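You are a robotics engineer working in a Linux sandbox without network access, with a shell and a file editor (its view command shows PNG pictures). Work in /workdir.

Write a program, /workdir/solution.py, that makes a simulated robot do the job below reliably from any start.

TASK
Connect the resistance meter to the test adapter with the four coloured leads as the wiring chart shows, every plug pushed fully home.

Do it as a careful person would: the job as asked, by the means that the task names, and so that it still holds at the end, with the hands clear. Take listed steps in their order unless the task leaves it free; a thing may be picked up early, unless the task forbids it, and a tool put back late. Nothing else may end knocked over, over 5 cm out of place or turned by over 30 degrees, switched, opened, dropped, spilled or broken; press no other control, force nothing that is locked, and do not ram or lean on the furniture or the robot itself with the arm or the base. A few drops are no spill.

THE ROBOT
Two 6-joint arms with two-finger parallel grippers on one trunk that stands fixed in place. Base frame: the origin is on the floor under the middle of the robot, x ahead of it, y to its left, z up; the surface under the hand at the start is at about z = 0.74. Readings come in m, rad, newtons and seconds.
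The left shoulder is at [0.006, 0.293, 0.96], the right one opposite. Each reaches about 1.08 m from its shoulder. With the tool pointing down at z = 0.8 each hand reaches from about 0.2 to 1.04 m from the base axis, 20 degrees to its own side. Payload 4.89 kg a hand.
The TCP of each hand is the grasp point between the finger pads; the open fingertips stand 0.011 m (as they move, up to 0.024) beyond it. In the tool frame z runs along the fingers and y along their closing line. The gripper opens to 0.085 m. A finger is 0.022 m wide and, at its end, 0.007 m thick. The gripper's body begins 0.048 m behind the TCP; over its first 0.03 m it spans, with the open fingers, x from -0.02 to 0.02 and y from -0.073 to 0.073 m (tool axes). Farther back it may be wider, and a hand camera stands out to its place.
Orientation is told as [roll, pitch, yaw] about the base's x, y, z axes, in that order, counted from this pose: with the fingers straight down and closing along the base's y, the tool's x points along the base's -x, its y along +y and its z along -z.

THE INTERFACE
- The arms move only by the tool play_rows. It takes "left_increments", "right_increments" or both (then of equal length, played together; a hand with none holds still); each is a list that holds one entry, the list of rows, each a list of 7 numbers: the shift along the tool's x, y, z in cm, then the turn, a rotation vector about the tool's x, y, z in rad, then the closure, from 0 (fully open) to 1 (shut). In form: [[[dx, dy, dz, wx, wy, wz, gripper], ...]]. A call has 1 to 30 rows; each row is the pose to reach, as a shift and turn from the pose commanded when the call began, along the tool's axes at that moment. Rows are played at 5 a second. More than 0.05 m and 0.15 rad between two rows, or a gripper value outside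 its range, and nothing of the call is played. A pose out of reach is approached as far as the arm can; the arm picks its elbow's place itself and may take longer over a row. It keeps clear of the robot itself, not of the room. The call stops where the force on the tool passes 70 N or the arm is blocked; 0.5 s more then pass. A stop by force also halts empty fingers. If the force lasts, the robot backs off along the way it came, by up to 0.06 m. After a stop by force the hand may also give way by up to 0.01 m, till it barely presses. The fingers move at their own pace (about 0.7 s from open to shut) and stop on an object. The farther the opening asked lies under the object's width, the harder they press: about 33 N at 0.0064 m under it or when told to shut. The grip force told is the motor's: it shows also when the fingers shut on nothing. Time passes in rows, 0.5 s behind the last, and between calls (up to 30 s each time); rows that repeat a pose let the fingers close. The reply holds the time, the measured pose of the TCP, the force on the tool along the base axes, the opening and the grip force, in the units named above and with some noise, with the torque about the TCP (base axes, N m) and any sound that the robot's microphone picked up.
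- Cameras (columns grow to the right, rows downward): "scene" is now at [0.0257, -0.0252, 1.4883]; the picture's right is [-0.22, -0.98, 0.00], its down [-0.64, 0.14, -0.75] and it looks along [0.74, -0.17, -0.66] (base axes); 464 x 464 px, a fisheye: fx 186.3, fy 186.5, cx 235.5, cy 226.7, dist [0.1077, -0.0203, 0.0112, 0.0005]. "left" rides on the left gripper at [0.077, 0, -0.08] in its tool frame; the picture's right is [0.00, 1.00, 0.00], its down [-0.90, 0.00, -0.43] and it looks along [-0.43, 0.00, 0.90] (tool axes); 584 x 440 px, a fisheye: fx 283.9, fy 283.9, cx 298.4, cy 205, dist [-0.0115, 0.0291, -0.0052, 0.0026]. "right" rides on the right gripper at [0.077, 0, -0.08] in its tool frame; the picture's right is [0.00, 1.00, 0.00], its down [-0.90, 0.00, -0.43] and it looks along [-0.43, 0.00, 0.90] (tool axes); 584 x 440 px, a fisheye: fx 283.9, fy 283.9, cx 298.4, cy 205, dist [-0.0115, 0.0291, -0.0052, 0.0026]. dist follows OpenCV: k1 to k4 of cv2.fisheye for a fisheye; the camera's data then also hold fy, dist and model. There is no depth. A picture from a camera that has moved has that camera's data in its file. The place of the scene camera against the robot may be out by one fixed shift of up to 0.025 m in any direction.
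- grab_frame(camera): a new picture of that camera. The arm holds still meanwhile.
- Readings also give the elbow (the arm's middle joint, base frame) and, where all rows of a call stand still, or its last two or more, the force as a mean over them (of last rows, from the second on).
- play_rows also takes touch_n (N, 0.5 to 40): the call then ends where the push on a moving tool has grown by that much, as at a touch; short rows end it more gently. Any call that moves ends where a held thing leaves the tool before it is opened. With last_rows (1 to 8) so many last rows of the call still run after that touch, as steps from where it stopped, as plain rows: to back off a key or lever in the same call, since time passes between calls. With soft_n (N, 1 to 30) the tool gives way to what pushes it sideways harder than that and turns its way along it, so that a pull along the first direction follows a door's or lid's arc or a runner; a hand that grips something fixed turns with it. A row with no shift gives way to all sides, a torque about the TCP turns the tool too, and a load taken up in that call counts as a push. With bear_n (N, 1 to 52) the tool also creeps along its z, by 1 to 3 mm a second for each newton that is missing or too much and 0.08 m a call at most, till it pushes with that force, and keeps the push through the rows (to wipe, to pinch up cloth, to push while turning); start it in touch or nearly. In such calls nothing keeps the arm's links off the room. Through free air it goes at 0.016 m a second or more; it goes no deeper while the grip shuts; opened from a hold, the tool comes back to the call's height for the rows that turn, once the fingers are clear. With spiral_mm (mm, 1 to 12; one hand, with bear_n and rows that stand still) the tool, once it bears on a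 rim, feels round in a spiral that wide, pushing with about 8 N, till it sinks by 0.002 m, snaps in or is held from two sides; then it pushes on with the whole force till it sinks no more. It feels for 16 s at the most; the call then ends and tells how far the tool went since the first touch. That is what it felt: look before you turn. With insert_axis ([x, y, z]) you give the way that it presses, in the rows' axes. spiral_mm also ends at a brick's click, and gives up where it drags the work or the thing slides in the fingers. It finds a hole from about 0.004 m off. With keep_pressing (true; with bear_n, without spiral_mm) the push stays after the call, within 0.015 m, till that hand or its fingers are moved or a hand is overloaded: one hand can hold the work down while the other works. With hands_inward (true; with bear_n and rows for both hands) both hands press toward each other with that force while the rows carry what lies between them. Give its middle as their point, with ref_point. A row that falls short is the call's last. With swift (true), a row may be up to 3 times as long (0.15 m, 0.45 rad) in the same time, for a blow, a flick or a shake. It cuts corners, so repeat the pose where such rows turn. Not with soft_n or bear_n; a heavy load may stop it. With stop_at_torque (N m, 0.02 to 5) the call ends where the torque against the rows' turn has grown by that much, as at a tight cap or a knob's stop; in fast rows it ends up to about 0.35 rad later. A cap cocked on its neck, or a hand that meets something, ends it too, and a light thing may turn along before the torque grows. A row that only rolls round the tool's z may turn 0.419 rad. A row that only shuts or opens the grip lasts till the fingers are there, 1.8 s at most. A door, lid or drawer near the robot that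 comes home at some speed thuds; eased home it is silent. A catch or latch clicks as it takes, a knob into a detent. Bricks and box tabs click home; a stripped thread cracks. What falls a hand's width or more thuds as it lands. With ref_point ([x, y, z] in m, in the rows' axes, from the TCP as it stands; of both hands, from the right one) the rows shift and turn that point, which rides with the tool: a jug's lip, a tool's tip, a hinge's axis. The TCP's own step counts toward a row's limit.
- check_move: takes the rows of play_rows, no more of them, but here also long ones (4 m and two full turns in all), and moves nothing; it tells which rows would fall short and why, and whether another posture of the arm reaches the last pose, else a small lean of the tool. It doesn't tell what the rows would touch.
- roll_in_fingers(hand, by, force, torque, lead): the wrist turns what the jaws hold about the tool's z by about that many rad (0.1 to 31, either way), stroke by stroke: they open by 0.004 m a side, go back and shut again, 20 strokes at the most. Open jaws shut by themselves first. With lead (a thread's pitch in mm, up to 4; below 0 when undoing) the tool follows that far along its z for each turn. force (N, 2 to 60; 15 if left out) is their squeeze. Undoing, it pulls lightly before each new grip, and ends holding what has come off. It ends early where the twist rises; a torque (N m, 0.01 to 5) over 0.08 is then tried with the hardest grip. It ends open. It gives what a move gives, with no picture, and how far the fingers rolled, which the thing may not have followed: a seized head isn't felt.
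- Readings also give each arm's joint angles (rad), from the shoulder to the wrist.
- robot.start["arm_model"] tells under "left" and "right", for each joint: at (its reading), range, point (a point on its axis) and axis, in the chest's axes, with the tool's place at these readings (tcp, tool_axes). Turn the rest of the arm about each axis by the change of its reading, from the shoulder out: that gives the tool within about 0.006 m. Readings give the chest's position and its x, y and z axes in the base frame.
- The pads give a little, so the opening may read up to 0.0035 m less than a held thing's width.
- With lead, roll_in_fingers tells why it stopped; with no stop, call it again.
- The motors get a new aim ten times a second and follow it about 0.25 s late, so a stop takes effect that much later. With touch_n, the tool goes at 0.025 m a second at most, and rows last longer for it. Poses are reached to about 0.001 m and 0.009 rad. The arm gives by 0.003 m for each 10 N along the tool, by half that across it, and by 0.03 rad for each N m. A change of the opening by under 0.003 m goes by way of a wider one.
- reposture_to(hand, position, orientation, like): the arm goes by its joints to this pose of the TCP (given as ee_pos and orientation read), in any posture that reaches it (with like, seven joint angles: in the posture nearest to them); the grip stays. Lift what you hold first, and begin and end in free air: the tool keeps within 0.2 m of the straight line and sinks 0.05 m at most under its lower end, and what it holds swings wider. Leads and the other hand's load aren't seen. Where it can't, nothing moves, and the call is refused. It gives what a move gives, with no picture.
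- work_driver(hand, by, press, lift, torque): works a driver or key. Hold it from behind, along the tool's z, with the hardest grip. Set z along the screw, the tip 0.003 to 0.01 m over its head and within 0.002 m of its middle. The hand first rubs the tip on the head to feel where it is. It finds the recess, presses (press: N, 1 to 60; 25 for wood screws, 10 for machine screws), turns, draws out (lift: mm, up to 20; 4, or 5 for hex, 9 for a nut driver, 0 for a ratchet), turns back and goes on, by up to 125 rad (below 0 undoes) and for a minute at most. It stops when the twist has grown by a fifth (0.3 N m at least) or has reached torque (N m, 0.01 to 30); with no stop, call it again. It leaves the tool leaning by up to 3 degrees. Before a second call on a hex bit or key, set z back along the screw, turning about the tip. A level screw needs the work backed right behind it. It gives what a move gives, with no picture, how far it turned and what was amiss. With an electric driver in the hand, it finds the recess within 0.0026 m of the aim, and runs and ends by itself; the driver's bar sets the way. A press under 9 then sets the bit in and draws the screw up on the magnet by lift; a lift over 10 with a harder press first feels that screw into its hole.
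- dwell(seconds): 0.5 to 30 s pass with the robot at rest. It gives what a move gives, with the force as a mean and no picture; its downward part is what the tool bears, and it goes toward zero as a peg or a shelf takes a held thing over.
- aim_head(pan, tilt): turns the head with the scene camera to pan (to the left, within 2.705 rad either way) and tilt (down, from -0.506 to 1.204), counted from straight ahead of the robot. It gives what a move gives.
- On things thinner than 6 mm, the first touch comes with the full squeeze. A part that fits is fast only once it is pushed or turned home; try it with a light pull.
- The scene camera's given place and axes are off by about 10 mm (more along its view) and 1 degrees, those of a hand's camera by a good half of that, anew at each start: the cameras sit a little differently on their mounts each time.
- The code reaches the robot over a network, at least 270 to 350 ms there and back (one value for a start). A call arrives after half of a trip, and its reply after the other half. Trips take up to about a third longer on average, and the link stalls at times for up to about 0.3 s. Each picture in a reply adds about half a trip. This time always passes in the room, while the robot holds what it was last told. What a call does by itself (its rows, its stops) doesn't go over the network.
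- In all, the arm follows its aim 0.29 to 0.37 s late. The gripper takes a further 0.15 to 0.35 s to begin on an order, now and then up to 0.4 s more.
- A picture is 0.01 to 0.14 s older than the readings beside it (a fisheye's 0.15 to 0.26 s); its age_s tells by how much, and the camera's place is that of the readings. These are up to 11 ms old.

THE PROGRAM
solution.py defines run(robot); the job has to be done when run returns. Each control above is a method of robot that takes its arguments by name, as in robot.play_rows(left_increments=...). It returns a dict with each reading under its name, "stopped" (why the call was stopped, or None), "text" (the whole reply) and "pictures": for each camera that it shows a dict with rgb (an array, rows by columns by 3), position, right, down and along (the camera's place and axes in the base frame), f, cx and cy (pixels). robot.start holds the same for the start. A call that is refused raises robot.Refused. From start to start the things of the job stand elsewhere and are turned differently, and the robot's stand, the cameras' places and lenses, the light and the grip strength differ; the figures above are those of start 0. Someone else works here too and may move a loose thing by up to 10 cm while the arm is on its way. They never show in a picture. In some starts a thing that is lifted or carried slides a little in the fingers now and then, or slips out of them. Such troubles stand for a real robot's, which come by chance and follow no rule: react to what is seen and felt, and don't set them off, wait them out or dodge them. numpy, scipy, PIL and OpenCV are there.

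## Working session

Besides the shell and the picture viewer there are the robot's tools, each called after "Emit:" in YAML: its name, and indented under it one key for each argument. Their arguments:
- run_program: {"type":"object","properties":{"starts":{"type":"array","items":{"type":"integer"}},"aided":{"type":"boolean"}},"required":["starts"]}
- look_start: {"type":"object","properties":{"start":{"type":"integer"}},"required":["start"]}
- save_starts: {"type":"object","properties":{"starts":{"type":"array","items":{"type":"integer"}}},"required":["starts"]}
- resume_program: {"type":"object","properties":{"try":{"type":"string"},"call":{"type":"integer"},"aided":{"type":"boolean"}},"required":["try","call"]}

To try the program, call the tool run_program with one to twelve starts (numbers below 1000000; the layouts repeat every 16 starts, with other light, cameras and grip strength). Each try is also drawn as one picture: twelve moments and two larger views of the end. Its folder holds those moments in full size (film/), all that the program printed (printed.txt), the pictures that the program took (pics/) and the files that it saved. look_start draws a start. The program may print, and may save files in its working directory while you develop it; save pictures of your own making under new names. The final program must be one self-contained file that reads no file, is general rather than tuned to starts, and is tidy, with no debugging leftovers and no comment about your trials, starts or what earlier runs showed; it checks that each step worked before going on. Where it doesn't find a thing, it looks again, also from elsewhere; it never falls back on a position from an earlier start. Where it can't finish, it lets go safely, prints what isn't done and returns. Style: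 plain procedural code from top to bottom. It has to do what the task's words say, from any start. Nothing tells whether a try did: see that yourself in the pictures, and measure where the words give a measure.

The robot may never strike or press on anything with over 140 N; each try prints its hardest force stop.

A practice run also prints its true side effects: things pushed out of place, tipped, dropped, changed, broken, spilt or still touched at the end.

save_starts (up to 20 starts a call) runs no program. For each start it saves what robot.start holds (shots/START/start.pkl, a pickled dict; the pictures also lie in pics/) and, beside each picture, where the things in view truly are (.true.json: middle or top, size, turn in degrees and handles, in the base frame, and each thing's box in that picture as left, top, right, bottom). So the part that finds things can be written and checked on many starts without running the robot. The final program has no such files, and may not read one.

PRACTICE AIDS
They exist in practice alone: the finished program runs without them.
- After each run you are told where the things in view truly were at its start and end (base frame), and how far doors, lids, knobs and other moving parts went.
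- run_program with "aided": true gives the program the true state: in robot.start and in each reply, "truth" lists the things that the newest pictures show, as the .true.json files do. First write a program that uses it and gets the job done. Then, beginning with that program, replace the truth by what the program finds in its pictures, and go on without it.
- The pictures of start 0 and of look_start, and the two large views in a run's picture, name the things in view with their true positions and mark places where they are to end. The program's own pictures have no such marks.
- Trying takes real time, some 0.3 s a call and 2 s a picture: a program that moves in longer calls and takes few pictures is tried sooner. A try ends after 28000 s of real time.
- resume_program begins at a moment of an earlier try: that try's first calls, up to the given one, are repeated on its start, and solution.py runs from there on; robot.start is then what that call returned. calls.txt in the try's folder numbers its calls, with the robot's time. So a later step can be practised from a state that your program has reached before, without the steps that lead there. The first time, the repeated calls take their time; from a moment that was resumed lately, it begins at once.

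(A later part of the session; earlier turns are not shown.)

Emit:
run_program:
  starts: [0,3,9,10,15,6]
  aided: true

```text
start 0: the program ran to its end; ended at 45 s after 28 calls; force stops 0; side effects: none; picture: runs/005_start0/film.png
truly, at the start (base frame, m): red lead middle [0.876, -0.497, 0.742]; red plug middle [0.72, -0.504, 0.747], turned -60.0 degrees; red plug middle [0.749, -0.554, 0.747], turned -60.0 degrees; yellow lead middle [0.97, 0.261, 0.743]; yellow plug middle [0.819, 0.271, 0.747], turned -83.0 degrees; yellow plug middle [0.826, 0.213, 0.747], turned -83.0 degrees; green lead middle [0.927, -0.669, 0.743]; green plug middle [0.786, -0.615, 0.747], turned -100.0 degrees; green plug middle [0.776, -0.672, 0.747], turned -100.0 degrees; black lead middle [0.867, 0.025, 0.743]; black plug middle [0.771, 0.02, 0.747], turned -127.0 degrees; black plug middle [0.737, -0.027, 0.747], turned -127.0 degrees
truly, at the end (base frame, m): red lead middle [0.876, -0.497, 0.742]; red plug middle [0.72, -0.504, 0.747], turned -60.0 degrees; red plug middle [0.749, -0.554, 0.747], turned -60.0 degrees; yellow lead middle [0.97, 0.261, 0.743]; yellow plug middle [0.819, 0.271, 0.747], turned -83.0 degrees; yellow plug middle [0.826, 0.213, 0.747], turned -83.0 degrees; green lead middle [0.927, -0.669, 0.743]; green plug middle [0.786, -0.615, 0.747], turned -100.0 degrees; green plug middle [0.776, -0.672, 0.747], turned -100.0 degrees; black lead middle [0.867, 0.025, 0.743]; black plug middle [0.771, 0.02, 0.747], turned -127.0 degrees; black plug middle [0.737, -0.027, 0.747], turned -127.0 degrees; wiring chart middle [1.119, -0.169, 0.945], turned -89.0 degrees
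left t 2.0 to [0.72 0.16 1.03] err [-3.   1.6  0.7] 0.002 F [0.2, 0.1, -0.2] T [0.01, -0.03, 0.02] gap 0.0852 0.0 None []
right t 4.9 to [ 0.72 -0.6   1.03] err [ 1.2 -1.5 -0.4] 0.002 F [-0.3, -0.8, -0.6] T [-0.03, 0.0, -0.04] gap 0.0851 0.1 None []
left t 7.2 to [0.62 0.3  1.03] err [ 3.3 -1.3 -1.6] 0.003 F [0.5, -0.4, 0.7] T [0.01, 0.0, -0.02] gap 0.0852 0.1 None []
right t 10.1 to [ 0.72 -0.25  1.03] err [ 0.7  1.  -1.7] 0.003 F [-0.2, -0.3, 0.5] T [-0.02, 0.0, 0.03] gap 0.0851 0.1 None []
right t 13.2 to [ 0.8246 -0.3551  0.9124] err [-0.  -0.2  0.6] 0.003 F [1.5, -0.1, 0.9] T [-0.02, -0.01, -0.02] gap 0.0851 0.0 None []
right t 16.4 to [ 0.7659 -0.34    0.8964] err [-1.6 -0.8  2.7] 0.006 F [0.6, 0.2, -0.9] T [-0.03, 0.02, 0.01] gap 0.0851 0.1 None []
right t 19.0 to [ 0.7713 -0.1412  0.9064] err [ 0.5 -0.5 -0.5] 0.003 F [-0.5, -0.9, -0.1] T [0.01, 0.0, 0.03] gap 0.0851 0.1 None []
right t 21.9 to [ 0.823  -0.1036  0.9224] err [-0.1 -0.4  0.1] 0.006 F [0.7, -0.3, -0.4] T [0.0, 0.02, 0.04] gap 0.0851 0.0 None []
right t 25.1 to [ 0.8055 -0.2927  0.9385] err [-0.1  2.5  0.3] 0.002 F [-0.3, -0.9, -0.6] T [-0.01, 0.0, -0.01] gap 0.0851 0.0 None []
right t 28.1 to [ 0.8055 -0.1673  0.9385] err [-1.4 -0.5  0.2] 0.007 F [0.8, 0.1, 0.0] T [0.0, -0.01, 0.03] gap 0.0851 0.0 None []
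right t 31.5 to [ 0.75 -0.2   1.  ] err [ 0.6 -0.6 -0.3] 0.003 F [0.5, -0.9, -0.2] T [0.01, 0.0, 0.06] gap 0.0851 0.1 None []
right t 35.1 to [ 0.6 -0.5  1. ] err [-1.1 -0.1  2. ] 0.007 F [-0.1, -0.1, 0.0] T [0.0, -0.03, 0.01] gap 0.0851 0.0 None []
left t 38.2 to [ 0.791  -0.1059  0.9411] err [ 0.1  1.8 -2.5] 0.004 F [-0.1, 0.1, -0.4] T [0.0, 0.03, 0.0] gap 0.0852 0.0 None []
left t 41.2 to [ 0.737  -0.0691  0.9184] err [-1.1 -2.5  2.5] 0.003 F [0.5, -0.1, 0.9] T [0.02, -0.02, 0.0] gap 0.0852 0.1 None []
left t 44.0 to [ 0.8031 -0.0892  0.942 ] err [-0.4  1.3  0.3] 0.002 F [-0.5, 0.1, 0.0] T [-0.01, 0.01, -0.01] gap 0.0852 0.1 None []

start 3: the program ran to its end; ended at 48 s after 28 calls; force stops 0; side effects: none; picture: runs/005_start3/film.png
truly, at the start (base frame, m): red lead middle [0.831, -0.583, 0.743]; red plug middle [0.724, -0.476, 0.747], turned -124.0 degrees; red plug middle [0.692, -0.525, 0.747], turned -124.0 degrees; yellow lead middle [0.841, 0.143, 0.743]; yellow plug middle [0.698, 0.192, 0.747], turned -98.0 degrees; yellow plug middle [0.69, 0.135, 0.747], turned -98.0 degrees; green lead middle [0.832, -0.791, 0.743]; green plug middle [0.711, -0.699, 0.747], turned -116.0 degrees; green plug middle [0.686, -0.751, 0.747], turned -116.0 degrees; black lead middle [0.967, 0.057, 0.743]; black plug middle [0.82, 0.022, 0.747], turned -66.0 degrees; black plug middle [0.844, -0.031, 0.747], turned -66.0 degrees
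truly, at the end (base frame, m): red lead middle [0.831, -0.583, 0.743]; red plug middle [0.724, -0.476, 0.747], turned -124.0 degrees; red plug middle [0.692, -0.525, 0.747], turned -124.0 degrees; yellow lead middle [0.841, 0.143, 0.743]; yellow plug middle [0.698, 0.192, 0.747], turned -98.0 degrees; yellow plug middle [0.69, 0.135, 0.747], turned -98.0 degrees; green lead middle [0.832, -0.791, 0.743]; green plug middle [0.711, -0.699, 0.747], turned -116.0 degrees; green plug middle [0.686, -0.751, 0.747], turned -116.0 degrees; black lead middle [0.967, 0.057, 0.743]; black plug middle [0.82, 0.022, 0.747], turned -66.0 degrees; black plug middle [0.844, -0.031, 0.747], turned -66.0 degrees; wiring chart middle [1.134, -0.177, 0.945], turned -87.0 degrees
left t 1.6 to [0.72 0.16 1.03] err [-0.5 -0.2  1.6] 0.002 F [0.5, -0.1, -0.5] T [-0.02, -0.02, 0.0] gap 0.0849 0.0 None []
right t 4.6 to [ 0.72 -0.6   1.03] err [1.1 0.7 0.6] 0.002 F [-0.4, -0.2, 0.0] T [0.03, 0.0, 0.0] gap 0.0853 0.0 None []
left t 7.9 to [0.62 0.3  1.03] err [ 0.9  0.6 -0.9] 0.0 F [-0.2, 0.2, 0.5] T [0.03, 0.02, -0.01] gap 0.0849 0.1 None []
right t 10.8 to [ 0.72 -0.25  1.03] err [-2.6  0.2 -0.6] 0.002 F [-0.6, 0.3, 0.1] T [-0.03, 0.05, -0.01] gap 0.0853 0.0 None []
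right t 14.0 to [ 0.8246 -0.3551  0.9124] err [ 1.6 -0.4 -0.1] 0.003 F [-1.0, 0.3, -1.3] T [0.01, 0.01, 0.01] gap 0.0853 0.1 None []
right t 17.5 to [ 0.7659 -0.34    0.8964] err [-1.4  0.   0.9] 0.003 F [-0.1, 0.1, 0.5] T [-0.02, -0.04, -0.03] gap 0.0853 0.1 None []
right t 20.4 to [ 0.7713 -0.1412  0.9064] err [-1.1 -0.6  1.9] 0.004 F [0.2, -0.1, 0.2] T [0.01, -0.02, 0.02] gap 0.0853 0.1 None []
right t 23.4 to [ 0.823  -0.1036  0.9224] err [ 1.8  1.1 -2.2] 0.005 F [-0.1, 0.4, -1.4] T [-0.03, 0.04, 0.03] gap 0.0853 0.0 None []
right t 26.8 to [ 0.8055 -0.2927  0.9385] err [1.  1.2 0.4] 0.006 F [-0.7, 0.2, 0.7] T [-0.02, -0.02, -0.01] gap 0.0853 0.0 None []
right t 29.9 to [ 0.8055 -0.1673  0.9385] err [-1.3 -1.8 -1.3] 0.006 F [0.3, -0.2, -0.8] T [0.0, 0.03, -0.01] gap 0.0853 0.0 None []
right t 33.5 to [ 0.75 -0.2   1.  ] err [1.1 0.2 0.6] 0.007 F [-0.2, -0.4, -0.1] T [0.02, -0.01, -0.01] gap 0.0853 0.3 None []
right t 37.3 to [ 0.6 -0.5  1. ] err [-0.1 -0.1  1.2] 0.002 F [0.6, 0.3, 0.4] T [0.03, -0.01, 0.0] gap 0.0853 0.2 None []
left t 41.3 to [ 0.791  -0.1059  0.9411] err [-3.5  1.3 -1.6] 0.003 F [0.6, -0.2, 1.0] T [0.0, -0.01, 0.03] gap 0.0849 0.0 None []
left t 44.5 to [ 0.737  -0.0691  0.9184] err [ 1.9 -1.3  0.8] 0.003 F [-0.8, -0.5, -0.3] T [0.01, 0.02, 0.01] gap 0.0849 0.0 None []
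left t 47.5 to [ 0.8031 -0.0892  0.942 ] err [ 0.3  0.8 -0.4] 0.008 F [0.1, 0.1, -0.1] T [0.0, -0.01, 0.04] gap 0.0849 0.0 None []

start 9: the program ran to its end; ended at 46 s after 28 calls; force stops 0; side effects: none; picture: runs/005_start9/film.png
truly, at the start (base frame, m): red lead middle [0.839, -0.493, 0.768]; red plug middle [0.706, -0.494, 0.747], turned -87.0 degrees; red plug middle [0.709, -0.552, 0.747], turned -87.0 degrees; yellow lead middle [0.983, 0.202, 0.743]; yellow plug middle [0.831, 0.209, 0.747], turned -82.0 degrees; yellow plug middle [0.84, 0.152, 0.747], turned -82.0 degrees; green lead middle [0.879, -0.673, 0.743]; green plug middle [0.733, -0.714, 0.747], turned -63.0 degrees; green plug middle [0.759, -0.766, 0.747], turned -63.0 degrees; black lead middle [0.968, 0.096, 0.743]; black plug middle [0.818, 0.073, 0.747], turned -70.0 degrees; black plug middle [0.837, 0.018, 0.747], turned -70.0 degrees
truly, at the end (base frame, m): red lead middle [0.839, -0.493, 0.768]; red plug middle [0.706, -0.494, 0.747], turned -87.0 degrees; red plug middle [0.709, -0.552, 0.747], turned -87.0 degrees; yellow lead middle [0.983, 0.202, 0.743]; yellow plug middle [0.831, 0.209, 0.747], turned -82.0 degrees; yellow plug middle [0.84, 0.152, 0.747], turned -82.0 degrees; green lead middle [0.879, -0.673, 0.743]; green plug middle [0.733, -0.714, 0.747], turned -63.0 degrees; green plug middle [0.759, -0.766, 0.747], turned -63.0 degrees; black lead middle [0.968, 0.096, 0.743]; black plug middle [0.818, 0.073, 0.747], turned -70.0 degrees; black plug middle [0.837, 0.018, 0.747], turned -70.0 degrees; wiring chart middle [1.112, -0.221, 0.945], turned -99.0 degrees
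left t 1.9 to [0.72 0.16 1.03] err [ 0.5  1.  -1.4] 0.002 F [0.5, 0.0, -0.2] T [0.0, 0.03, 0.02] gap 0.0851 0.1 None []
right t 4.5 to [ 0.72 -0.6   1.03] err [-0.3  1.6  1.5] 0.002 F [-0.9, -0.1, -0.3] T [0.0, 0.01, 0.01] gap 0.0854 0.1 None []
left t 7.1 to [0.62 0.3  1.03] err [0.5 1.9 2.4] 0.003 F [-0.4, 0.2, 0.2] T [0.02, 0.04, 0.03] gap 0.0851 0.0 None []
right t 10.0 to [ 0.72 -0.25  1.03] err [ 0.1 -2.1  1.5] 0.0 F [0.2, -0.2, -1.1] T [0.04, -0.01, 0.02] gap 0.0854 0.1 None []
right t 13.2 to [ 0.8246 -0.3551  0.9124] err [ 0.4 -0.5 -1. ] 0.002 F [-0.1, -0.2, 1.1] T [-0.01, 0.0, 0.0] gap 0.0854 0.0 None []
right t 16.6 to [ 0.7659 -0.34    0.8964] err [-0.6 -0.4 -2.7] 0.002 F [-0.5, 0.2, -0.3] T [0.02, -0.01, -0.01] gap 0.0854 0.0 None []
right t 19.4 to [ 0.7713 -0.1412  0.9064] err [ 0.2  1.3 -0.1] 0.006 F [-0.4, -0.2, -0.2] T [0.01, -0.01, 0.0] gap 0.0854 0.1 None []
right t 22.3 to [ 0.823  -0.1036  0.9224] err [-0.6  1.   0.5] 0.008 F [-0.6, -0.2, -0.6] T [-0.03, 0.0, 0.02] gap 0.0854 0.1 None []
right t 25.6 to [ 0.8055 -0.2927  0.9385] err [-0.4  0.8  0.7] 0.007 F [0.5, 0.5, 0.1] T [-0.03, -0.01, 0.02] gap 0.0854 0.1 None []
right t 28.8 to [ 0.8055 -0.1673  0.9385] err [-2.1  0.   1. ] 0.002 F [-0.7, -0.9, 0.0] T [-0.01, -0.01, -0.02] gap 0.0854 0.0 None []
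right t 32.3 to [ 0.75 -0.2   1.  ] err [ 0.4 -2.6 -0.6] 0.008 F [0.2, -0.1, 0.0] T [-0.01, -0.01, 0.0] gap 0.0854 0.1 None []
right t 36.1 to [ 0.6 -0.5  1. ] err [ 1.4 -0.7  0.4] 0.007 F [-0.5, -0.2, 0.3] T [-0.02, 0.03, -0.02] gap 0.0854 0.0 None []
left t 39.3 to [ 0.791  -0.1059  0.9411] err [-6.3 -1.7 -4.1] 0.002 F [0.0, -0.4, 0.1] T [-0.01, -0.02, 0.01] gap 0.0851 0.0 None []
left t 42.5 to [ 0.737  -0.0691  0.9184] err [ 3.7 -0.8  2.5] 0.002 F [-0.2, -0.5, -0.1] T [-0.01, -0.05, -0.01] gap 0.0851 0.0 None []
left t 45.5 to [ 0.8031 -0.0892  0.942 ] err [1.1 0.6 0.7] 0.005 F [0.0, -0.1, 0.0] T [-0.02, 0.0, -0.01] gap 0.0851 0.1 None []

start 10: the program ran to its end; ended at 45 s after 28 calls; force stops 0; side effects: none; picture: runs/005_start10/film.png
truly, at the start (base frame, m): red lead middle [0.772, -0.364, 0.762]; red plug middle [0.706, -0.465, 0.747], turned -53.0 degrees; red plug middle [0.741, -0.512, 0.747], turned -53.0 degrees; yellow lead middle [0.834, 0.128, 0.742]; yellow plug middle [0.697, 0.181, 0.747], turned -108.0 degrees; yellow plug middle [0.679, 0.125, 0.747], turned -108.0 degrees; green lead middle [0.839, -0.661, 0.743]; green plug middle [0.702, -0.596, 0.747], turned -104.0 degrees; green plug middle [0.687, -0.653, 0.747], turned -104.0 degrees; black lead middle [0.941, -0.032, 0.743]; black plug middle [0.821, 0.06, 0.747], turned -116.0 degrees; black plug middle [0.795, 0.008, 0.747], turned -116.0 degrees
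truly, at the end (base frame, m): red lead middle [0.772, -0.364, 0.762]; red plug middle [0.706, -0.465, 0.747], turned -53.0 degrees; red plug middle [0.741, -0.512, 0.747], turned -53.0 degrees; yellow lead middle [0.834, 0.128, 0.742]; yellow plug middle [0.697, 0.181, 0.747], turned -108.0 degrees; yellow plug middle [0.679, 0.125, 0.747], turned -108.0 degrees; green lead middle [0.839, -0.661, 0.743]; green plug middle [0.702, -0.596, 0.747], turned -104.0 degrees; green plug middle [0.687, -0.653, 0.747], turned -104.0 degrees; black lead middle [0.941, -0.032, 0.743]; black plug middle [0.821, 0.06, 0.747], turned -116.0 degrees; black plug middle [0.795, 0.008, 0.747], turned -116.0 degrees
left t 1.9 to [0.72 0.16 1.03] err [ 0.5 -1.  -0.2] 0.002 F [0.9, 0.4, -1.0] T [0.0, 0.03, 0.01] gap 0.0849 0.1 None []
right t 4.5 to [ 0.72 -0.6   1.03] err [ 1.4 -1.3 -1.3] 0.003 F [-0.5, 0.6, -0.3] T [0.01, 0.01, 0.01] gap 0.085 0.1 None []
left t 6.7 to [0.62 0.3  1.03] err [-0.3  1.9 -1.1] 0.004 F [-1.0, 0.4, 0.8] T [-0.02, 0.01, -0.04] gap 0.0849 0.1 None []
right t 9.7 to [ 0.72 -0.25  1.03] err [-2.3 -0.1 -0.3] 0.0 F [-0.3, 0.8, -0.5] T [-0.02, -0.01, -0.05] gap 0.085 0.0 None []
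right t 12.7 to [ 0.8246 -0.3551  0.9124] err [-0.   1.9  2.4] 0.003 F [0.1, 0.5, 0.3] T [-0.02, -0.03, -0.02] gap 0.085 0.0 None []
right t 16.0 to [ 0.7659 -0.34    0.8964] err [ 0.8 -0.8 -0.8] 0.005 F [0.1, 0.6, -0.1] T [0.01, 0.01, 0.02] gap 0.085 0.1 None []
right t 18.6 to [ 0.7713 -0.1412  0.9064] err [-1.2 -0.2 -0. ] 0.003 F [-0.3, -0.7, 0.9] T [0.01, -0.02, -0.01] gap 0.085 0.0 None []
right t 21.5 to [ 0.823  -0.1036  0.9224] err [ 0.2  0.6 -0.3] 0.005 F [0.0, -0.2, -0.8] T [-0.03, 0.01, 0.01] gap 0.085 0.0 None []
right t 24.7 to [ 0.8055 -0.2927  0.9385] err [ 0.1 -0.4 -0.7] 0.004 F [-0.2, 0.4, -0.6] T [-0.02, -0.01, -0.01] gap 0.085 0.0 None []
right t 27.8 to [ 0.8055 -0.1673  0.9385] err [-0.2  0.   0.5] 0.005 F [1.0, 0.3, 0.2] T [0.0, 0.02, 0.01] gap 0.085 0.1 None []
right t 31.3 to [ 0.75 -0.2   1.  ] err [ 0.2 -0.4  1.5] 0.005 F [-0.6, -0.5, 0.1] T [-0.01, -0.04, -0.05] gap 0.085 0.0 None []
right t 34.7 to [ 0.6 -0.5  1. ] err [ 0.5 -1.1 -0.7] 0.009 F [1.2, -0.9, -0.2] T [0.03, 0.0, 0.0] gap 0.085 0.0 None []
left t 38.0 to [ 0.791  -0.1059  0.9411] err [0.1 1.8 0.3] 0.004 F [0.0, -0.1, 0.7] T [0.02, 0.0, -0.05] gap 0.0849 0.2 None []
left t 41.0 to [ 0.737  -0.0691  0.9184] err [-0.2 -1.9  1.2] 0.004 F [0.5, -0.2, -0.1] T [0.03, 0.0, -0.03] gap 0.0849 0.0 None []
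left t 43.9 to [ 0.8031 -0.0892  0.942 ] err [-0.1 -0.8 -1. ] 0.005 F [-0.5, 0.1, -0.2] T [-0.01, 0.02, -0.02] gap 0.0849 0.2 None []

start 15: the program ran to its end; ended at 47 s after 28 calls; force stops 0; side effects: none; picture: runs/005_start15/film.png
truly, at the start (base frame, m): red lead middle [0.798, -0.605, 0.744]; red plug middle [0.657, -0.556, 0.747], turned -99.0 degrees; red plug middle [0.648, -0.613, 0.747], turned -99.0 degrees; yellow lead middle [0.81, 0.025, 0.743]; yellow plug middle [0.668, 0.08, 0.747], turned -100.0 degrees; yellow plug middle [0.658, 0.023, 0.747], turned -100.0 degrees; green lead middle [0.932, -0.549, 0.743]; green plug middle [0.783, -0.577, 0.747], turned -68.0 degrees; green plug middle [0.805, -0.631, 0.747], turned -68.0 degrees; black lead middle [0.974, 0.106, 0.743]; black plug middle [0.837, 0.041, 0.747], turned -53.0 degrees; black plug middle [0.872, -0.006, 0.747], turned -53.0 degrees
truly, at the end (base frame, m): red lead middle [0.798, -0.605, 0.744]; red plug middle [0.657, -0.556, 0.747], turned -99.0 degrees; red plug middle [0.648, -0.613, 0.747], turned -99.0 degrees; yellow lead middle [0.81, 0.025, 0.743]; yellow plug middle [0.668, 0.08, 0.747], turned -100.0 degrees; yellow plug middle [0.658, 0.023, 0.747], turned -100.0 degrees; green lead middle [0.932, -0.549, 0.743]; green plug middle [0.783, -0.577, 0.747], turned -68.0 degrees; green plug middle [0.805, -0.631, 0.747], turned -68.0 degrees; black lead middle [0.974, 0.106, 0.743]; black plug middle [0.837, 0.041, 0.747], turned -53.0 degrees; black plug middle [0.872, -0.006, 0.747], turned -53.0 degrees; wiring chart middle [1.08, -0.286, 0.945], turned -98.0 degrees
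left t 2.0 to [0.72 0.16 1.03] err [-0.7  0.5  0.2] 0.003 F [-0.4, -0.3, 0.1] T [-0.01, 0.0, -0.02] gap 0.0855 0.0 None []
right t 4.9 to [ 0.72 -0.6   1.03] err [ 1.5  0.3 -0.5] 0.002 F [-0.4, 0.0, -0.6] T [0.04, 0.02, 0.0] gap 0.0851 0.2 None []
left t 8.0 to [0.62 0.3  1.03] err [ 2.1 -0.4 -3.5] 0.0 F [0.3, -0.2, 0.2] T [0.02, 0.02, -0.01] gap 0.0855 0.1 None []
right t 10.7 to [ 0.72 -0.25  1.03] err [-2.5  0.   0.3] 0.002 F [0.4, 0.0, 0.7] T [0.02, 0.03, 0.01] gap 0.0851 0.1 None []
right t 13.8 to [ 0.8246 -0.3551  0.9124] err [ 1.5  0.5 -0.7] 0.004 F [-0.1, -0.2, 0.1] T [-0.04, -0.03, -0.02] gap 0.0851 0.0 None []
right t 17.0 to [ 0.7659 -0.34    0.8964] err [ 0.3 -0.3  0.6] 0.005 F [-0.3, -0.2, -0.1] T [-0.01, -0.01, 0.01] gap 0.0851 0.1 None []
right t 19.9 to [ 0.7713 -0.1412  0.9064] err [-2.5  1.4 -0.3] 0.004 F [-0.2, -0.4, -0.5] T [0.02, -0.02, -0.03] gap 0.0851 0.1 None []
right t 22.7 to [ 0.823  -0.1036  0.9224] err [ 1.8 -2.6  0. ] 0.002 F [1.7, 0.6, 0.3] T [-0.01, 0.02, 0.02] gap 0.0851 0.0 None []
right t 26.0 to [ 0.8055 -0.2927  0.9385] err [-0.4 -0.4  0.8] 0.005 F [-0.5, 1.0, 0.4] T [0.01, 0.01, -0.03] gap 0.0851 0.1 None []
right t 29.1 to [ 0.8055 -0.1673  0.9385] err [ 1.6  2.3 -0.3] 0.003 F [0.3, -0.1, -0.2] T [0.01, -0.02, -0.01] gap 0.0851 0.0 None []
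right t 32.6 to [ 0.75 -0.2   1.  ] err [-0.6  0.2  0.4] 0.004 F [0.0, 0.1, 0.2] T [0.0, 0.01, -0.01] gap 0.0851 0.1 None []
right t 36.2 to [ 0.6 -0.5  1. ] err [-0.9 -2.   0. ] 0.004 F [-0.1, -0.1, 0.3] T [0.03, 0.04, -0.01] gap 0.0851 0.0 None []
left t 40.1 to [ 0.791  -0.1059  0.9411] err [-1.6  2.1  1.8] 0.003 F [0.5, -0.7, -0.1] T [-0.04, -0.03, -0.03] gap 0.0855 0.1 None []
left t 43.2 to [ 0.737  -0.0691  0.9184] err [ 0.  -2.5  1.7] 0.004 F [0.5, 0.3, 0.7] T [0.0, -0.04, 0.0] gap 0.0855 0.1 None []
left t 46.1 to [ 0.8031 -0.0892  0.942 ] err [-0.4 -0.8 -1.6] 0.002 F [0.6, 0.0, -0.6] T [0.0, 0.02, -0.01] gap 0.0855 0.1 None []

start 6: the program ran to its end; ended at 46 s after 28 calls; force stops 0; side effects: none; picture: runs/005_start6/film.png
truly, at the start (base frame, m): red lead middle [0.852, -0.646, 0.743]; red plug middle [0.741, -0.542, 0.747], turned -123.0 degrees; red plug middle [0.712, -0.592, 0.747], turned -123.0 degrees; yellow lead middle [0.977, 0.126, 0.743]; yellow plug middle [0.857, 0.218, 0.747], turned -116.0 degrees; yellow plug middle [0.831, 0.166, 0.747], turned -116.0 degrees; green lead middle [0.916, -0.757, 0.743]; green plug middle [0.812, -0.645, 0.747], turned -124.0 degrees; green plug middle [0.779, -0.694, 0.747], turned -126.0 degrees; black lead middle [0.975, -0.049, 0.743]; black plug middle [0.866, 0.056, 0.747], turned -123.0 degrees; black plug middle [0.834, 0.008, 0.747], turned -123.0 degrees
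truly, at the end (base frame, m): red lead middle [0.852, -0.646, 0.743]; red plug middle [0.741, -0.542, 0.747], turned -123.0 degrees; red plug middle [0.712, -0.592, 0.747], turned -123.0 degrees; yellow lead middle [0.977, 0.126, 0.743]; yellow plug middle [0.857, 0.218, 0.747], turned -116.0 degrees; yellow plug middle [0.831, 0.166, 0.747], turned -116.0 degrees; green lead middle [0.916, -0.757, 0.743]; green plug middle [0.812, -0.645, 0.747], turned -124.0 degrees; green plug middle [0.779, -0.694, 0.747], turned -126.0 degrees; black lead middle [0.975, -0.049, 0.743]; black plug middle [0.866, 0.056, 0.747], turned -123.0 degrees; black plug middle [0.834, 0.008, 0.747], turned -123.0 degrees; wiring chart middle [1.134, -0.386, 0.945], turned -94.0 degrees
left t 1.9 to [0.72 0.16 1.03] err [ 0.3  0.8 -1.3] 0.002 F [-0.3, 0.3, 0.2] T [-0.01, 0.01, 0.01] gap 0.0853 0.0 None []
right t 4.5 to [ 0.72 -0.6   1.03] err [-1.1 -0.5 -1. ] 0.002 F [0.7, 0.4, -0.6] T [-0.04, 0.02, -0.01] gap 0.0848 0.0 None []
left t 6.8 to [0.62 0.3  1.03] err [-0.1 -1.7 -0.2] 0.005 F [-0.3, 0.0, 0.3] T [-0.06, -0.03, -0.03] gap 0.0853 0.1 None []
right t 9.7 to [ 0.72 -0.25  1.03] err [-0.1 -1.4  2.4] 0.0 F [-0.4, -0.2, 0.5] T [-0.01, -0.03, 0.01] gap 0.0848 0.0 None []
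right t 13.0 to [ 0.8246 -0.3551  0.9124] err [ 1.4 -1.2 -1.6] 0.003 F [-0.2, 0.2, -0.5] T [0.0, 0.02, 0.0] gap 0.0848 0.1 None []
right t 16.4 to [ 0.7659 -0.34    0.8964] err [-0.4  2.1  0.5] 0.004 F [-1.1, -0.5, 0.4] T [0.02, -0.03, 0.02] gap 0.0848 0.1 None []
right t 19.1 to [ 0.7713 -0.1412  0.9064] err [0.9 1.6 2. ] 0.008 F [0.1, -0.4, -0.2] T [-0.01, 0.01, 0.0] gap 0.0848 0.0 None []
right t 22.1 to [ 0.823  -0.1036  0.9224] err [-1.1 -1.2 -2.5] 0.002 F [0.3, -0.1, -0.3] T [0.0, -0.03, 0.04] gap 0.0848 0.1 None []
right t 25.5 to [ 0.8055 -0.2927  0.9385] err [1.  0.3 1.5] 0.004 F [0.6, 0.2, 0.3] T [0.05, 0.01, -0.01] gap 0.0848 0.1 None []
right t 28.6 to [ 0.8055 -0.1673  0.9385] err [-1.3 -0.3 -1.1] 0.004 F [0.3, -0.4, 0.1] T [0.01, 0.04, 0.01] gap 0.0848 0.0 None []
right t 32.2 to [ 0.75 -0.2   1.  ] err [1.2 0.8 0.6] 0.006 F [0.7, 0.3, -0.6] T [-0.04, 0.0, -0.02] gap 0.0848 0.0 None []
right t 35.9 to [ 0.6 -0.5  1. ] err [-2.5 -0.5  1.1] 0.003 F [0.5, -0.2, 0.0] T [-0.02, -0.02, 0.0] gap 0.0848 0.0 None []
left t 39.2 to [ 0.791  -0.1059  0.9411] err [-1.8  0.6  2.9] 0.003 F [0.6, -0.7, -0.1] T [0.02, -0.02, 0.0] gap 0.0853 0.0 None []
left t 42.4 to [ 0.737  -0.0691  0.9184] err [ 2.4  0.6 -0.9] 0.006 F [-0.5, 0.9, 0.6] T [-0.01, 0.01, -0.02] gap 0.0853 0.1 None []
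left t 45.4 to [ 0.8031 -0.0892  0.942 ] err [0.5 1.  0.5] 0.001 F [0.5, 1.3, -0.1] T [0.0, 0.02, 0.03] gap 0.0853 0.1 None []
```

```bash
cd /workdir; ls -ld --time-style=full-iso runs/*; cat runs/005*/printed.txt
```

```text
drwxr-xr-x 3 agent agent 4096 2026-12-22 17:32:04.767111339 +0000 runs/002_start1
drwxr-xr-x 4 agent agent 4096 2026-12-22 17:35:06.293989089 +0000 runs/003_start0
drwxr-xr-x 4 agent agent 4096 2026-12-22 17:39:07.053978276 +0000 runs/004_start0
drwxr-xr-x 4 agent agent 4096 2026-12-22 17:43:29.325966498 +0000 runs/005_start0
drwxr-xr-x 4 agent agent 4096 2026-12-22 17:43:57.537965231 +0000 runs/005_start10
drwxr-xr-x 4 agent agent 4096 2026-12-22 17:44:00.257965109 +0000 runs/005_start15
drwxr-xr-x 4 agent agent 4096 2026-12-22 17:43:31.857966384 +0000 runs/005_start3
drwxr-xr-x 4 agent agent 4096 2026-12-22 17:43:32.025966377 +0000 runs/005_start6
drwxr-xr-x 4 agent agent 4096 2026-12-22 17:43:30.093966464 +0000 runs/005_start9
left t 2.0 to [0.72 0.16 1.03] err [-3.   1.6  0.7] 0.002 F [0.2, 0.1, -0.2] T [0.01, -0.03, 0.02] gap 0.0852 0.0 None []
right t 4.9 to [ 0.72 -0.6   1.03] err [ 1.2 -1.5 -0.4] 0.002 F [-0.3, -0.8, -0.6] T [-0.03, 0.0, -0.04] gap 0.0851 0.1 None []
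left t 7.2 to [0.62 0.3  1.03] err [ 3.3 -1.3 -1.6] 0.003 F [0.5, -0.4, 0.7] T [0.01, 0.0, -0.02] gap 0.0852 0.1 None []
right t 10.1 to [ 0.72 -0.25  1.03] err [ 0.7  1.  -1.7] 0.003 F [-0.2, -0.3, 0.5] T [-0.02, 0.0, 0.03] gap 0.0851 0.1 None []
right t 13.2 to [ 0.8246 -0.3551  0.9124] err [-0.  -0.2  0.6] 0.003 F [1.5, -0.1, 0.9] T [-0.02, -0.01, -0.02] gap 0.0851 0.0 None []
right t 16.4 to [ 0.7659 -0.34    0.8964] err [-1.6 -0.8  2.7] 0.006 F [0.6, 0.2, -0.9] T [-0.03, 0.02, 0.01] gap 0.0851 0.1 None []
right t 19.0 to [ 0.7713 -0.1412  0.9064] err [ 0.5 -0.5 -0.5] 0.003 F [-0.5, -0.9, -0.1] T [0.01, 0.0, 0.03] gap 0.0851 0.1 None []
right t 21.9 to [ 0.823  -0.1036  0.9224] err [-0.1 -0.4  0.1] 0.006 F [0.7, -0.3, -0.4] T [0.0, 0.02, 0.04] gap 0.0851 0.0 None []
right t 25.1 to [ 0.8055 -0.2927  0.9385] err [-0.1  2.5  0.3] 0.002 F [-0.3, -0.9, -0.6] T [-0.01, 0.0, -0.01] gap 0.0851 0.0 None []
right t 28.1 to [ 0.8055 -0.1673  0.9385] err [-1.4 -0.5  0.2] 0.007 F [0.8, 0.1, 0.0] T [0.0, -0.01, 0.03] gap 0.0851 0.0 None []
right t 31.5 to [ 0.75 -0.2   1.  ] err [ 0.6 -0.6 -0.3] 0.003 F [0.5, -0.9, -0.2] T [0.01, 0.0, 0.06] gap 0.0851 0.1 None []
right t 35.1 to [ 0.6 -0.5  1. ] err [-1.1 -0.1  2. ] 0.007 F [-0.1, -0.1, 0.0] T [0.0, -0.03, 0.01] gap 0.0851 0.0 None []
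left t 38.2 to [ 0.791  -0.1059  0.9411] err [ 0.1  1.8 -2.5] 0.004 F [-0.1, 0.1, -0.4] T [0.0, 0.03, 0.0] gap 0.0852 0.0 None []
left t 41.2 to [ 0.737  -0.0691  0.9184] err [-1.1 -2.5  2.5] 0.003 F [0.5, -0.1, 0.9] T [0.02, -0.02, 0.0] gap 0.0852 0.1 None []
left t 44.0 to [ 0.8031 -0.0892  0.942 ] err [-0.4  1.3  0.3] 0.002 F [-0.5, 0.1, 0.0] T [-0.01, 0.01, -0.01] gap 0.0852 0.1 None []
left t 1.9 to [0.72 0.16 1.03] err [ 0.5 -1.  -0.2] 0.002 F [0.9, 0.4, -1.0] T [0.0, 0.03, 0.01] gap 0.0849 0.1 None []
right t 4.5 to [ 0.72 -0.6   1.03] err [ 1.4 -1.3 -1.3] 0.003 F [-0.5, 0.6, -0.3] T [0.01, 0.01, 0.01] gap 0.085 0.1 None []
left t 6.7 to [0.62 0.3  1.03] err [-0.3  1.9 -1.1] 0.004 F [-1.0, 0.4, 0.8] T [-0.02, 0.01, -0.04] gap 0.0849 0.1 None []
right t 9.7 to [ 0.72 -0.25  1.03] err [-2.3 -0.1 -0.3] 0.0 F [-0.3, 0.8, -0.5] T [-0.02, -0.01, -0.05] gap 0.085 0.0 None []
right t 12.7 to [ 0.8246 -0.3551  0.9124] err [-0.   1.9  2.4] 0.003 F [0.1, 0.5, 0.3] T [-0.02, -0.03, -0.02] gap 0.085 0.0 None []
right t 16.0 to [ 0.7659 -0.34    0.8964] err [ 0.8 -0.8 -0.8] 0.005 F [0.1, 0.6, -0.1] T [0.01, 0.01, 0.02] gap 0.085 0.1 None []
right t 18.6 to [ 0.7713 -0.1412  0.9064] err [-1.2 -0.2 -0. ] 0.003 F [-0.3, -0.7, 0.9] T [0.01, -0.02, -0.01] gap 0.085 0.0 None []
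right t 21.5 to [ 0.823  -0.1036  0.9224] err [ 0.2  0.6 -0.3] 0.005 F [0.0, -0.2, -0.8] T [-0.03, 0.01, 0.01] gap 0.085 0.0 None []
right t 24.7 to [ 0.8055 -0.2927  0.9385] err [ 0.1 -0.4 -0.7] 0.004 F [-0.2, 0.4, -0.6] T [-0.02, -0.01, -0.01] gap 0.085 0.0 None []
right t 27.8 to [ 0.8055 -0.1673  0.9385] err [-0.2  0.   0.5] 0.005 F [1.0, 0.3, 0.2] T [0.0, 0.02, 0.01] gap 0.085 0.1 None []
right t 31.3 to [ 0.75 -0.2   1.  ] err [ 0.2 -0.4  1.5] 0.005 F [-0.6, -0.5, 0.1] T [-0.01, -0.04, -0.05] gap 0.085 0.0 None []
right t 34.7 to [ 0.6 -0.5  1. ] err [ 0.5 -1.1 -0.7] 0.009 F [1.2, -0.9, -0.2] T [0.03, 0.0, 0.0] gap 0.085 0.0 None []
left t 38.0 to [ 0.791  -0.1059  0.9411] err [0.1 1.8 0.3] 0.004 F [0.0, -0.1, 0.7] T [0.02, 0.0, -0.05] gap 0.0849 0.2 None []
left t 41.0 to [ 0.737  -0.0691  0.9184] err [-0.2 -1.9  1.2] 0.004 F [0.5, -0.2, -0.1] T [0.03, 0.0, -0.03] gap 0.0849 0.0 None []
left t 43.9 to [ 0.8031 -0.0892  0.942 ] err [-0.1 -0.8 -1. ] 0.005 F [-0.5, 0.1, -0.2] T [-0.01, 0.02, -0.02] gap 0.0849 0.2 None []
left t 2.0 to [0.72 0.16 1.03] err [-0.7  0.5  0.2] 0.003 F [-0.4, -0.3, 0.1] T [-0.01, 0.0, -0.02] gap 0.0855 0.0 None []
right t 4.9 to [ 0.72 -0.6   1.03] err [ 1.5  0.3 -0.5] 0.002 F [-0.4, 0.0, -0.6] T [0.04, 0.02, 0.0] gap 0.0851 0.2 None []
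left t 8.0 to [0.62 0.3  1.03] err [ 2.1 -0.4 -3.5] 0.0 F [0.3, -0.2, 0.2] T [0.02, 0.02, -0.01] gap 0.0855 0.1 None []
right t 10.7 to [ 0.72 -0.25  1.03] err [-2.5  0.   0.3] 0.002 F [0.4, 0.0, 0.7] T [0.02, 0.03, 0.01] gap 0.0851 0.1 None []
right t 13.8 to [ 0.8246 -0.3551  0.9124] err [ 1.5  0.5 -0.7] 0.004 F [-0.1, -0.2, 0.1] T [-0.04, -0.03, -0.02] gap 0.0851 0.0 None []
right t 17.0 to [ 0.7659 -0.34    0.8964] err [ 0.3 -0.3  0.6] 0.005 F [-0.3, -0.2, -0.1] T [-0.01, -0.01, 0.01] gap 0.0851 0.1 None []
right t 19.9 to [ 0.7713 -0.1412  0.9064] err [-2.5  1.4 -0.3] 0.004 F [-0.2, -0.4, -0.5] T [0.02, -0.02, -0.03] gap 0.0851 0.1 None []
right t 22.7 to [ 0.823  -0.1036  0.9224] err [ 1.8 -2.6  0. ] 0.002 F [1.7, 0.6, 0.3] T [-0.01, 0.02, 0.02] gap 0.0851 0.0 None []
right t 26.0 to [ 0.8055 -0.2927  0.9385] err [-0.4 -0.4  0.8] 0.005 F [-0.5, 1.0, 0.4] T [0.01, 0.01, -0.03] gap 0.0851 0.1 None []
right t 29.1 to [ 0.8055 -0.1673  0.9385] err [ 1.6  2.3 -0.3] 0.003 F [0.3, -0.1, -0.2] T [0.01, -0.02, -0.01] gap 0.0851 0.0 None []
right t 32.6 to [ 0.75 -0.2   1.  ] err [-0.6  0.2  0.4] 0.004 F [0.0, 0.1, 0.2] T [0.0, 0.01, -0.01] gap 0.0851 0.1 None []
right t 36.2 to [ 0.6 -0.5  1. ] err [-0.9 -2.   0. ] 0.004 F [-0.1, -0.1, 0.3] T [0.03, 0.04, -0.01] gap 0.0851 0.0 None []
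left t 40.1 to [ 0.791  -0.1059  0.9411] err [-1.6  2.1  1.8] 0.003 F [0.5, -0.7, -0.1] T [-0.04, -0.03, -0.03] gap 0.0855 0.1 None []
left t 43.2 to [ 0.737  -0.0691  0.9184] err [ 0.  -2.5  1.7] 0.004 F [0.5, 0.3, 0.7] T [0.0, -0.04, 0.0] gap 0.0855 0.1 None []
left t 46.1 to [ 0.8031 -0.0892  0.942 ] err [-0.4 -0.8 -1.6] 0.002 F [0.6, 0.0, -0.6] T [0.0, 0.02, -0.01] gap 0.0855 0.1 None []
left t 1.6 to [0.72 0.16 1.03] err [-0.5 -0.2  1.6] 0.002 F [0.5, -0.1, -0.5] T [-0.02, -0.02, 0.0] gap 0.0849 0.0 None []
right t 4.6 to [ 0.72 -0.6   1.03] err [1.1 0.7 0.6] 0.002 F [-0.4, -0.2, 0.0] T [0.03, 0.0, 0.0] gap 0.0853 0.0 None []
left t 7.9 to [0.62 0.3  1.03] err [ 0.9  0.6 -0.9] 0.0 F [-0.2, 0.2, 0.5] T [0.03, 0.02, -0.01] gap 0.0849 0.1 None []
right t 10.8 to [ 0.72 -0.25  1.03] err [-2.6  0.2 -0.6] 0.002 F [-0.6, 0.3, 0.1] T [-0.03, 0.05, -0.01] gap 0.0853 0.0 None []
right t 14.0 to [ 0.8246 -0.3551  0.9124] err [ 1.6 -0.4 -0.1] 0.003 F [-1.0, 0.3, -1.3] T [0.01, 0.01, 0.01] gap 0.0853 0.1 None []
right t 17.5 to [ 0.7659 -0.34    0.8964] err [-1.4  0.   0.9] 0.003 F [-0.1, 0.1, 0.5] T [-0.02, -0.04, -0.03] gap 0.0853 0.1 None []
right t 20.4 to [ 0.7713 -0.1412  0.9064] err [-1.1 -0.6  1.9] 0.004 F [0.2, -0.1, 0.2] T [0.01, -0.02, 0.02] gap 0.0853 0.1 None []
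right t 23.4 to [ 0.823  -0.1036  0.9224] err [ 1.8  1.1 -2.2] 0.005 F [-0.1, 0.4, -1.4] T [-0.03, 0.04, 0.03] gap 0.0853 0.0 None []
right t 26.8 to [ 0.8055 -0.2927  0.9385] err [1.  1.2 0.4] 0.006 F [-0.7, 0.2, 0.7] T [-0.02, -0.02, -0.01] gap 0.0853 0.0 None []
right t 29.9 to [ 0.8055 -0.1673  0.9385] err [-1.3 -1.8 -1.3] 0.006 F [0.3, -0.2, -0.8] T [0.0, 0.03, -0.01] gap 0.0853 0.0 None []
right t 33.5 to [ 0.75 -0.2   1.  ] err [1.1 0.2 0.6] 0.007 F [-0.2, -0.4, -0.1] T [0.02, -0.01, -0.01] gap 0.0853 0.3 None []
right t 37.3 to [ 0.6 -0.5  1. ] err [-0.1 -0.1  1.2] 0.002 F [0.6, 0.3, 0.4] T [0.03, -0.01, 0.0] gap 0.0853 0.2 None []
left t 41.3 to [ 0.791  -0.1059  0.9411] err [-3.5  1.3 -1.6] 0.003 F [0.6, -0.2, 1.0] T [0.0, -0.01, 0.03] gap 0.0849 0.0 None []
left t 44.5 to [ 0.737  -0.0691  0.9184] err [ 1.9 -1.3  0.8] 0.003 F [-0.8, -0.5, -0.3] T [0.01, 0.02, 0.01] gap 0.0849 0.0 None []
left t 47.5 to [ 0.8031 -0.0892  0.942 ] err [ 0.3  0.8 -0.4] 0.008 F [0.1, 0.1, -0.1] T [0.0, -0.01, 0.04] gap 0.0849 0.0 None []
left t 1.9 to [0.72 0.16 1.03] err [ 0.3  0.8 -1.3] 0.002 F [-0.3, 0.3, 0.2] T [-0.01, 0.01, 0.01] gap 0.0853 0.0 None []
right t 4.5 to [ 0.72 -0.6   1.03] err [-1.1 -0.5 -1. ] 0.002 F [0.7, 0.4, -0.6] T [-0.04, 0.02, -0.01] gap 0.0848 0.0 None []
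left t 6.8 to [0.62 0.3  1.03] err [-0.1 -1.7 -0.2] 0.005 F [-0.3, 0.0, 0.3] T [-0.06, -0.03, -0.03] gap 0.0853 0.1 None []
right t 9.7 to [ 0.72 -0.25  1.03] err [-0.1 -1.4  2.4] 0.0 F [-0.4, -0.2, 0.5] T [-0.01, -0.03, 0.01] gap 0.0848 0.0 None []
right t 13.0 to [ 0.8246 -0.3551  0.9124] err [ 1.4 -1.2 -1.6] 0.003 F [-0.2, 0.2, -0.5] T [0.0, 0.02, 0.0] gap 0.0848 0.1 None []
right t 16.4 to [ 0.7659 -0.34    0.8964] err [-0.4  2.1  0.5] 0.004 F [-1.1, -0.5, 0.4] T [0.02, -0.03, 0.02] gap 0.0848 0.1 None []
right t 19.1 to [ 0.7713 -0.1412  0.9064] err [0.9 1.6 2. ] 0.008 F [0.1, -0.4, -0.2] T [-0.01, 0.01, 0.0] gap 0.0848 0.0 None []
right t 22.1 to [ 0.823  -0.1036  0.9224] err [-1.1 -1.2 -2.5] 0.002 F [0.3, -0.1, -0.3] T [0.0, -0.03, 0.04] gap 0.0848 0.1 None []
right t 25.5 to [ 0.8055 -0.2927  0.9385] err [1.  0.3 1.5] 0.004 F [0.6, 0.2, 0.3] T [0.05, 0.01, -0.01] gap 0.0848 0.1 None []
right t 28.6 to [ 0.8055 -0.1673  0.9385] err [-1.3 -0.3 -1.1] 0.004 F [0.3, -0.4, 0.1] T [0.01, 0.04, 0.01] gap 0.0848 0.0 None []
right t 32.2 to [ 0.75 -0.2   1.  ] err [1.2 0.8 0.6] 0.006 F [0.7, 0.3, -0.6] T [-0.04, 0.0, -0.02] gap 0.0848 0.0 None []
right t 35.9 to [ 0.6 -0.5  1. ] err [-2.5 -0.5  1.1] 0.003 F [0.5, -0.2, 0.0] T [-0.02, -0.02, 0.0] gap 0.0848 0.0 None []
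left t 39.2 to [ 0.791  -0.1059  0.9411] err [-1.8  0.6  2.9] 0.003 F [0.6, -0.7, -0.1] T [0.02, -0.02, 0.0] gap 0.0853 0.0 None []
left t 42.4 to [ 0.737  -0.0691  0.9184] err [ 2.4  0.6 -0.9] 0.006 F [-0.5, 0.9, 0.6] T [-0.01, 0.01, -0.02] gap 0.0853 0.1 None []
left t 45.4 to [ 0.8031 -0.0892  0.942 ] err [0.5 1.  0.5] 0.001 F [0.5, 1.3, -0.1] T [0.0, 0.02, 0.03] gap 0.0853 0.1 None []
left t 1.9 to [0.72 0.16 1.03] err [ 0.5  1.  -1.4] 0.002 F [0.5, 0.0, -0.2] T [0.0, 0.03, 0.02] gap 0.0851 0.1 None []
right t 4.5 to [ 0.72 -0.6   1.03] err [-0.3  1.6  1.5] 0.002 F [-0.9, -0.1, -0.3] T [0.0, 0.01, 0.01] gap 0.0854 0.1 None []
left t 7.1 to [0.62 0.3  1.03] err [0.5 1.9 2.4] 0.003 F [-0.4, 0.2, 0.2] T [0.02, 0.04, 0.03] gap 0.0851 0.0 None []
right t 10.0 to [ 0.72 -0.25  1.03] err [ 0.1 -2.1  1.5] 0.0 F [0.2, -0.2, -1.1] T [0.04, -0.01, 0.02] gap 0.0854 0.1 None []
right t 13.2 to [ 0.8246 -0.3551  0.9124] err [ 0.4 -0.5 -1. ] 0.002 F [-0.1, -0.2, 1.1] T [-0.01, 0.0, 0.0] gap 0.0854 0.0 None []
right t 16.6 to [ 0.7659 -0.34    0.8964] err [-0.6 -0.4 -2.7] 0.002 F [-0.5, 0.2, -0.3] T [0.02, -0.01, -0.01] gap 0.0854 0.0 None []
right t 19.4 to [ 0.7713 -0.1412  0.9064] err [ 0.2  1.3 -0.1] 0.006 F [-0.4, -0.2, -0.2] T [0.01, -0.01, 0.0] gap 0.0854 0.1 None []
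right t 22.3 to [ 0.823  -0.1036  0.9224] err [-0.6  1.   0.5] 0.008 F [-0.6, -0.2, -0.6] T [-0.03, 0.0, 0.02] gap 0.0854 0.1 None []
right t 25.6 to [ 0.8055 -0.2927  0.9385] err [-0.4  0.8  0.7] 0.007 F [0.5, 0.5, 0.1] T [-0.03, -0.01, 0.02] gap 0.0854 0.1 None []
right t 28.8 to [ 0.8055 -0.1673  0.9385] err [-2.1  0.   1. ] 0.002 F [-0.7, -0.9, 0.0] T [-0.01, -0.01, -0.02] gap 0.0854 0.0 None []
right t 32.3 to [ 0.75 -0.2   1.  ] err [ 0.4 -2.6 -0.6] 0.008 F [0.2, -0.1, 0.0] T [-0.01, -0.01, 0.0] gap 0.0854 0.1 None []
right t 36.1 to [ 0.6 -0.5  1. ] err [ 1.4 -0.7  0.4] 0.007 F [-0.5, -0.2, 0.3] T [-0.02, 0.03, -0.02] gap 0.0854 0.0 None []
left t 39.3 to [ 0.791  -0.1059  0.9411] err [-6.3 -1.7 -4.1] 0.002 F [0.0, -0.4, 0.1] T [-0.01, -0.02, 0.01] gap 0.0851 0.0 None []
left t 42.5 to [ 0.737  -0.0691  0.9184] err [ 3.7 -0.8  2.5] 0.002 F [-0.2, -0.5, -0.1] T [-0.01, -0.05, -0.01] gap 0.0851 0.0 None []
left t 45.5 to [ 0.8031 -0.0892  0.942 ] err [1.1 0.6 0.7] 0.005 F [0.0, -0.1, 0.0] T [-0.02, 0.0, -0.01] gap 0.0851 0.1 None []
```

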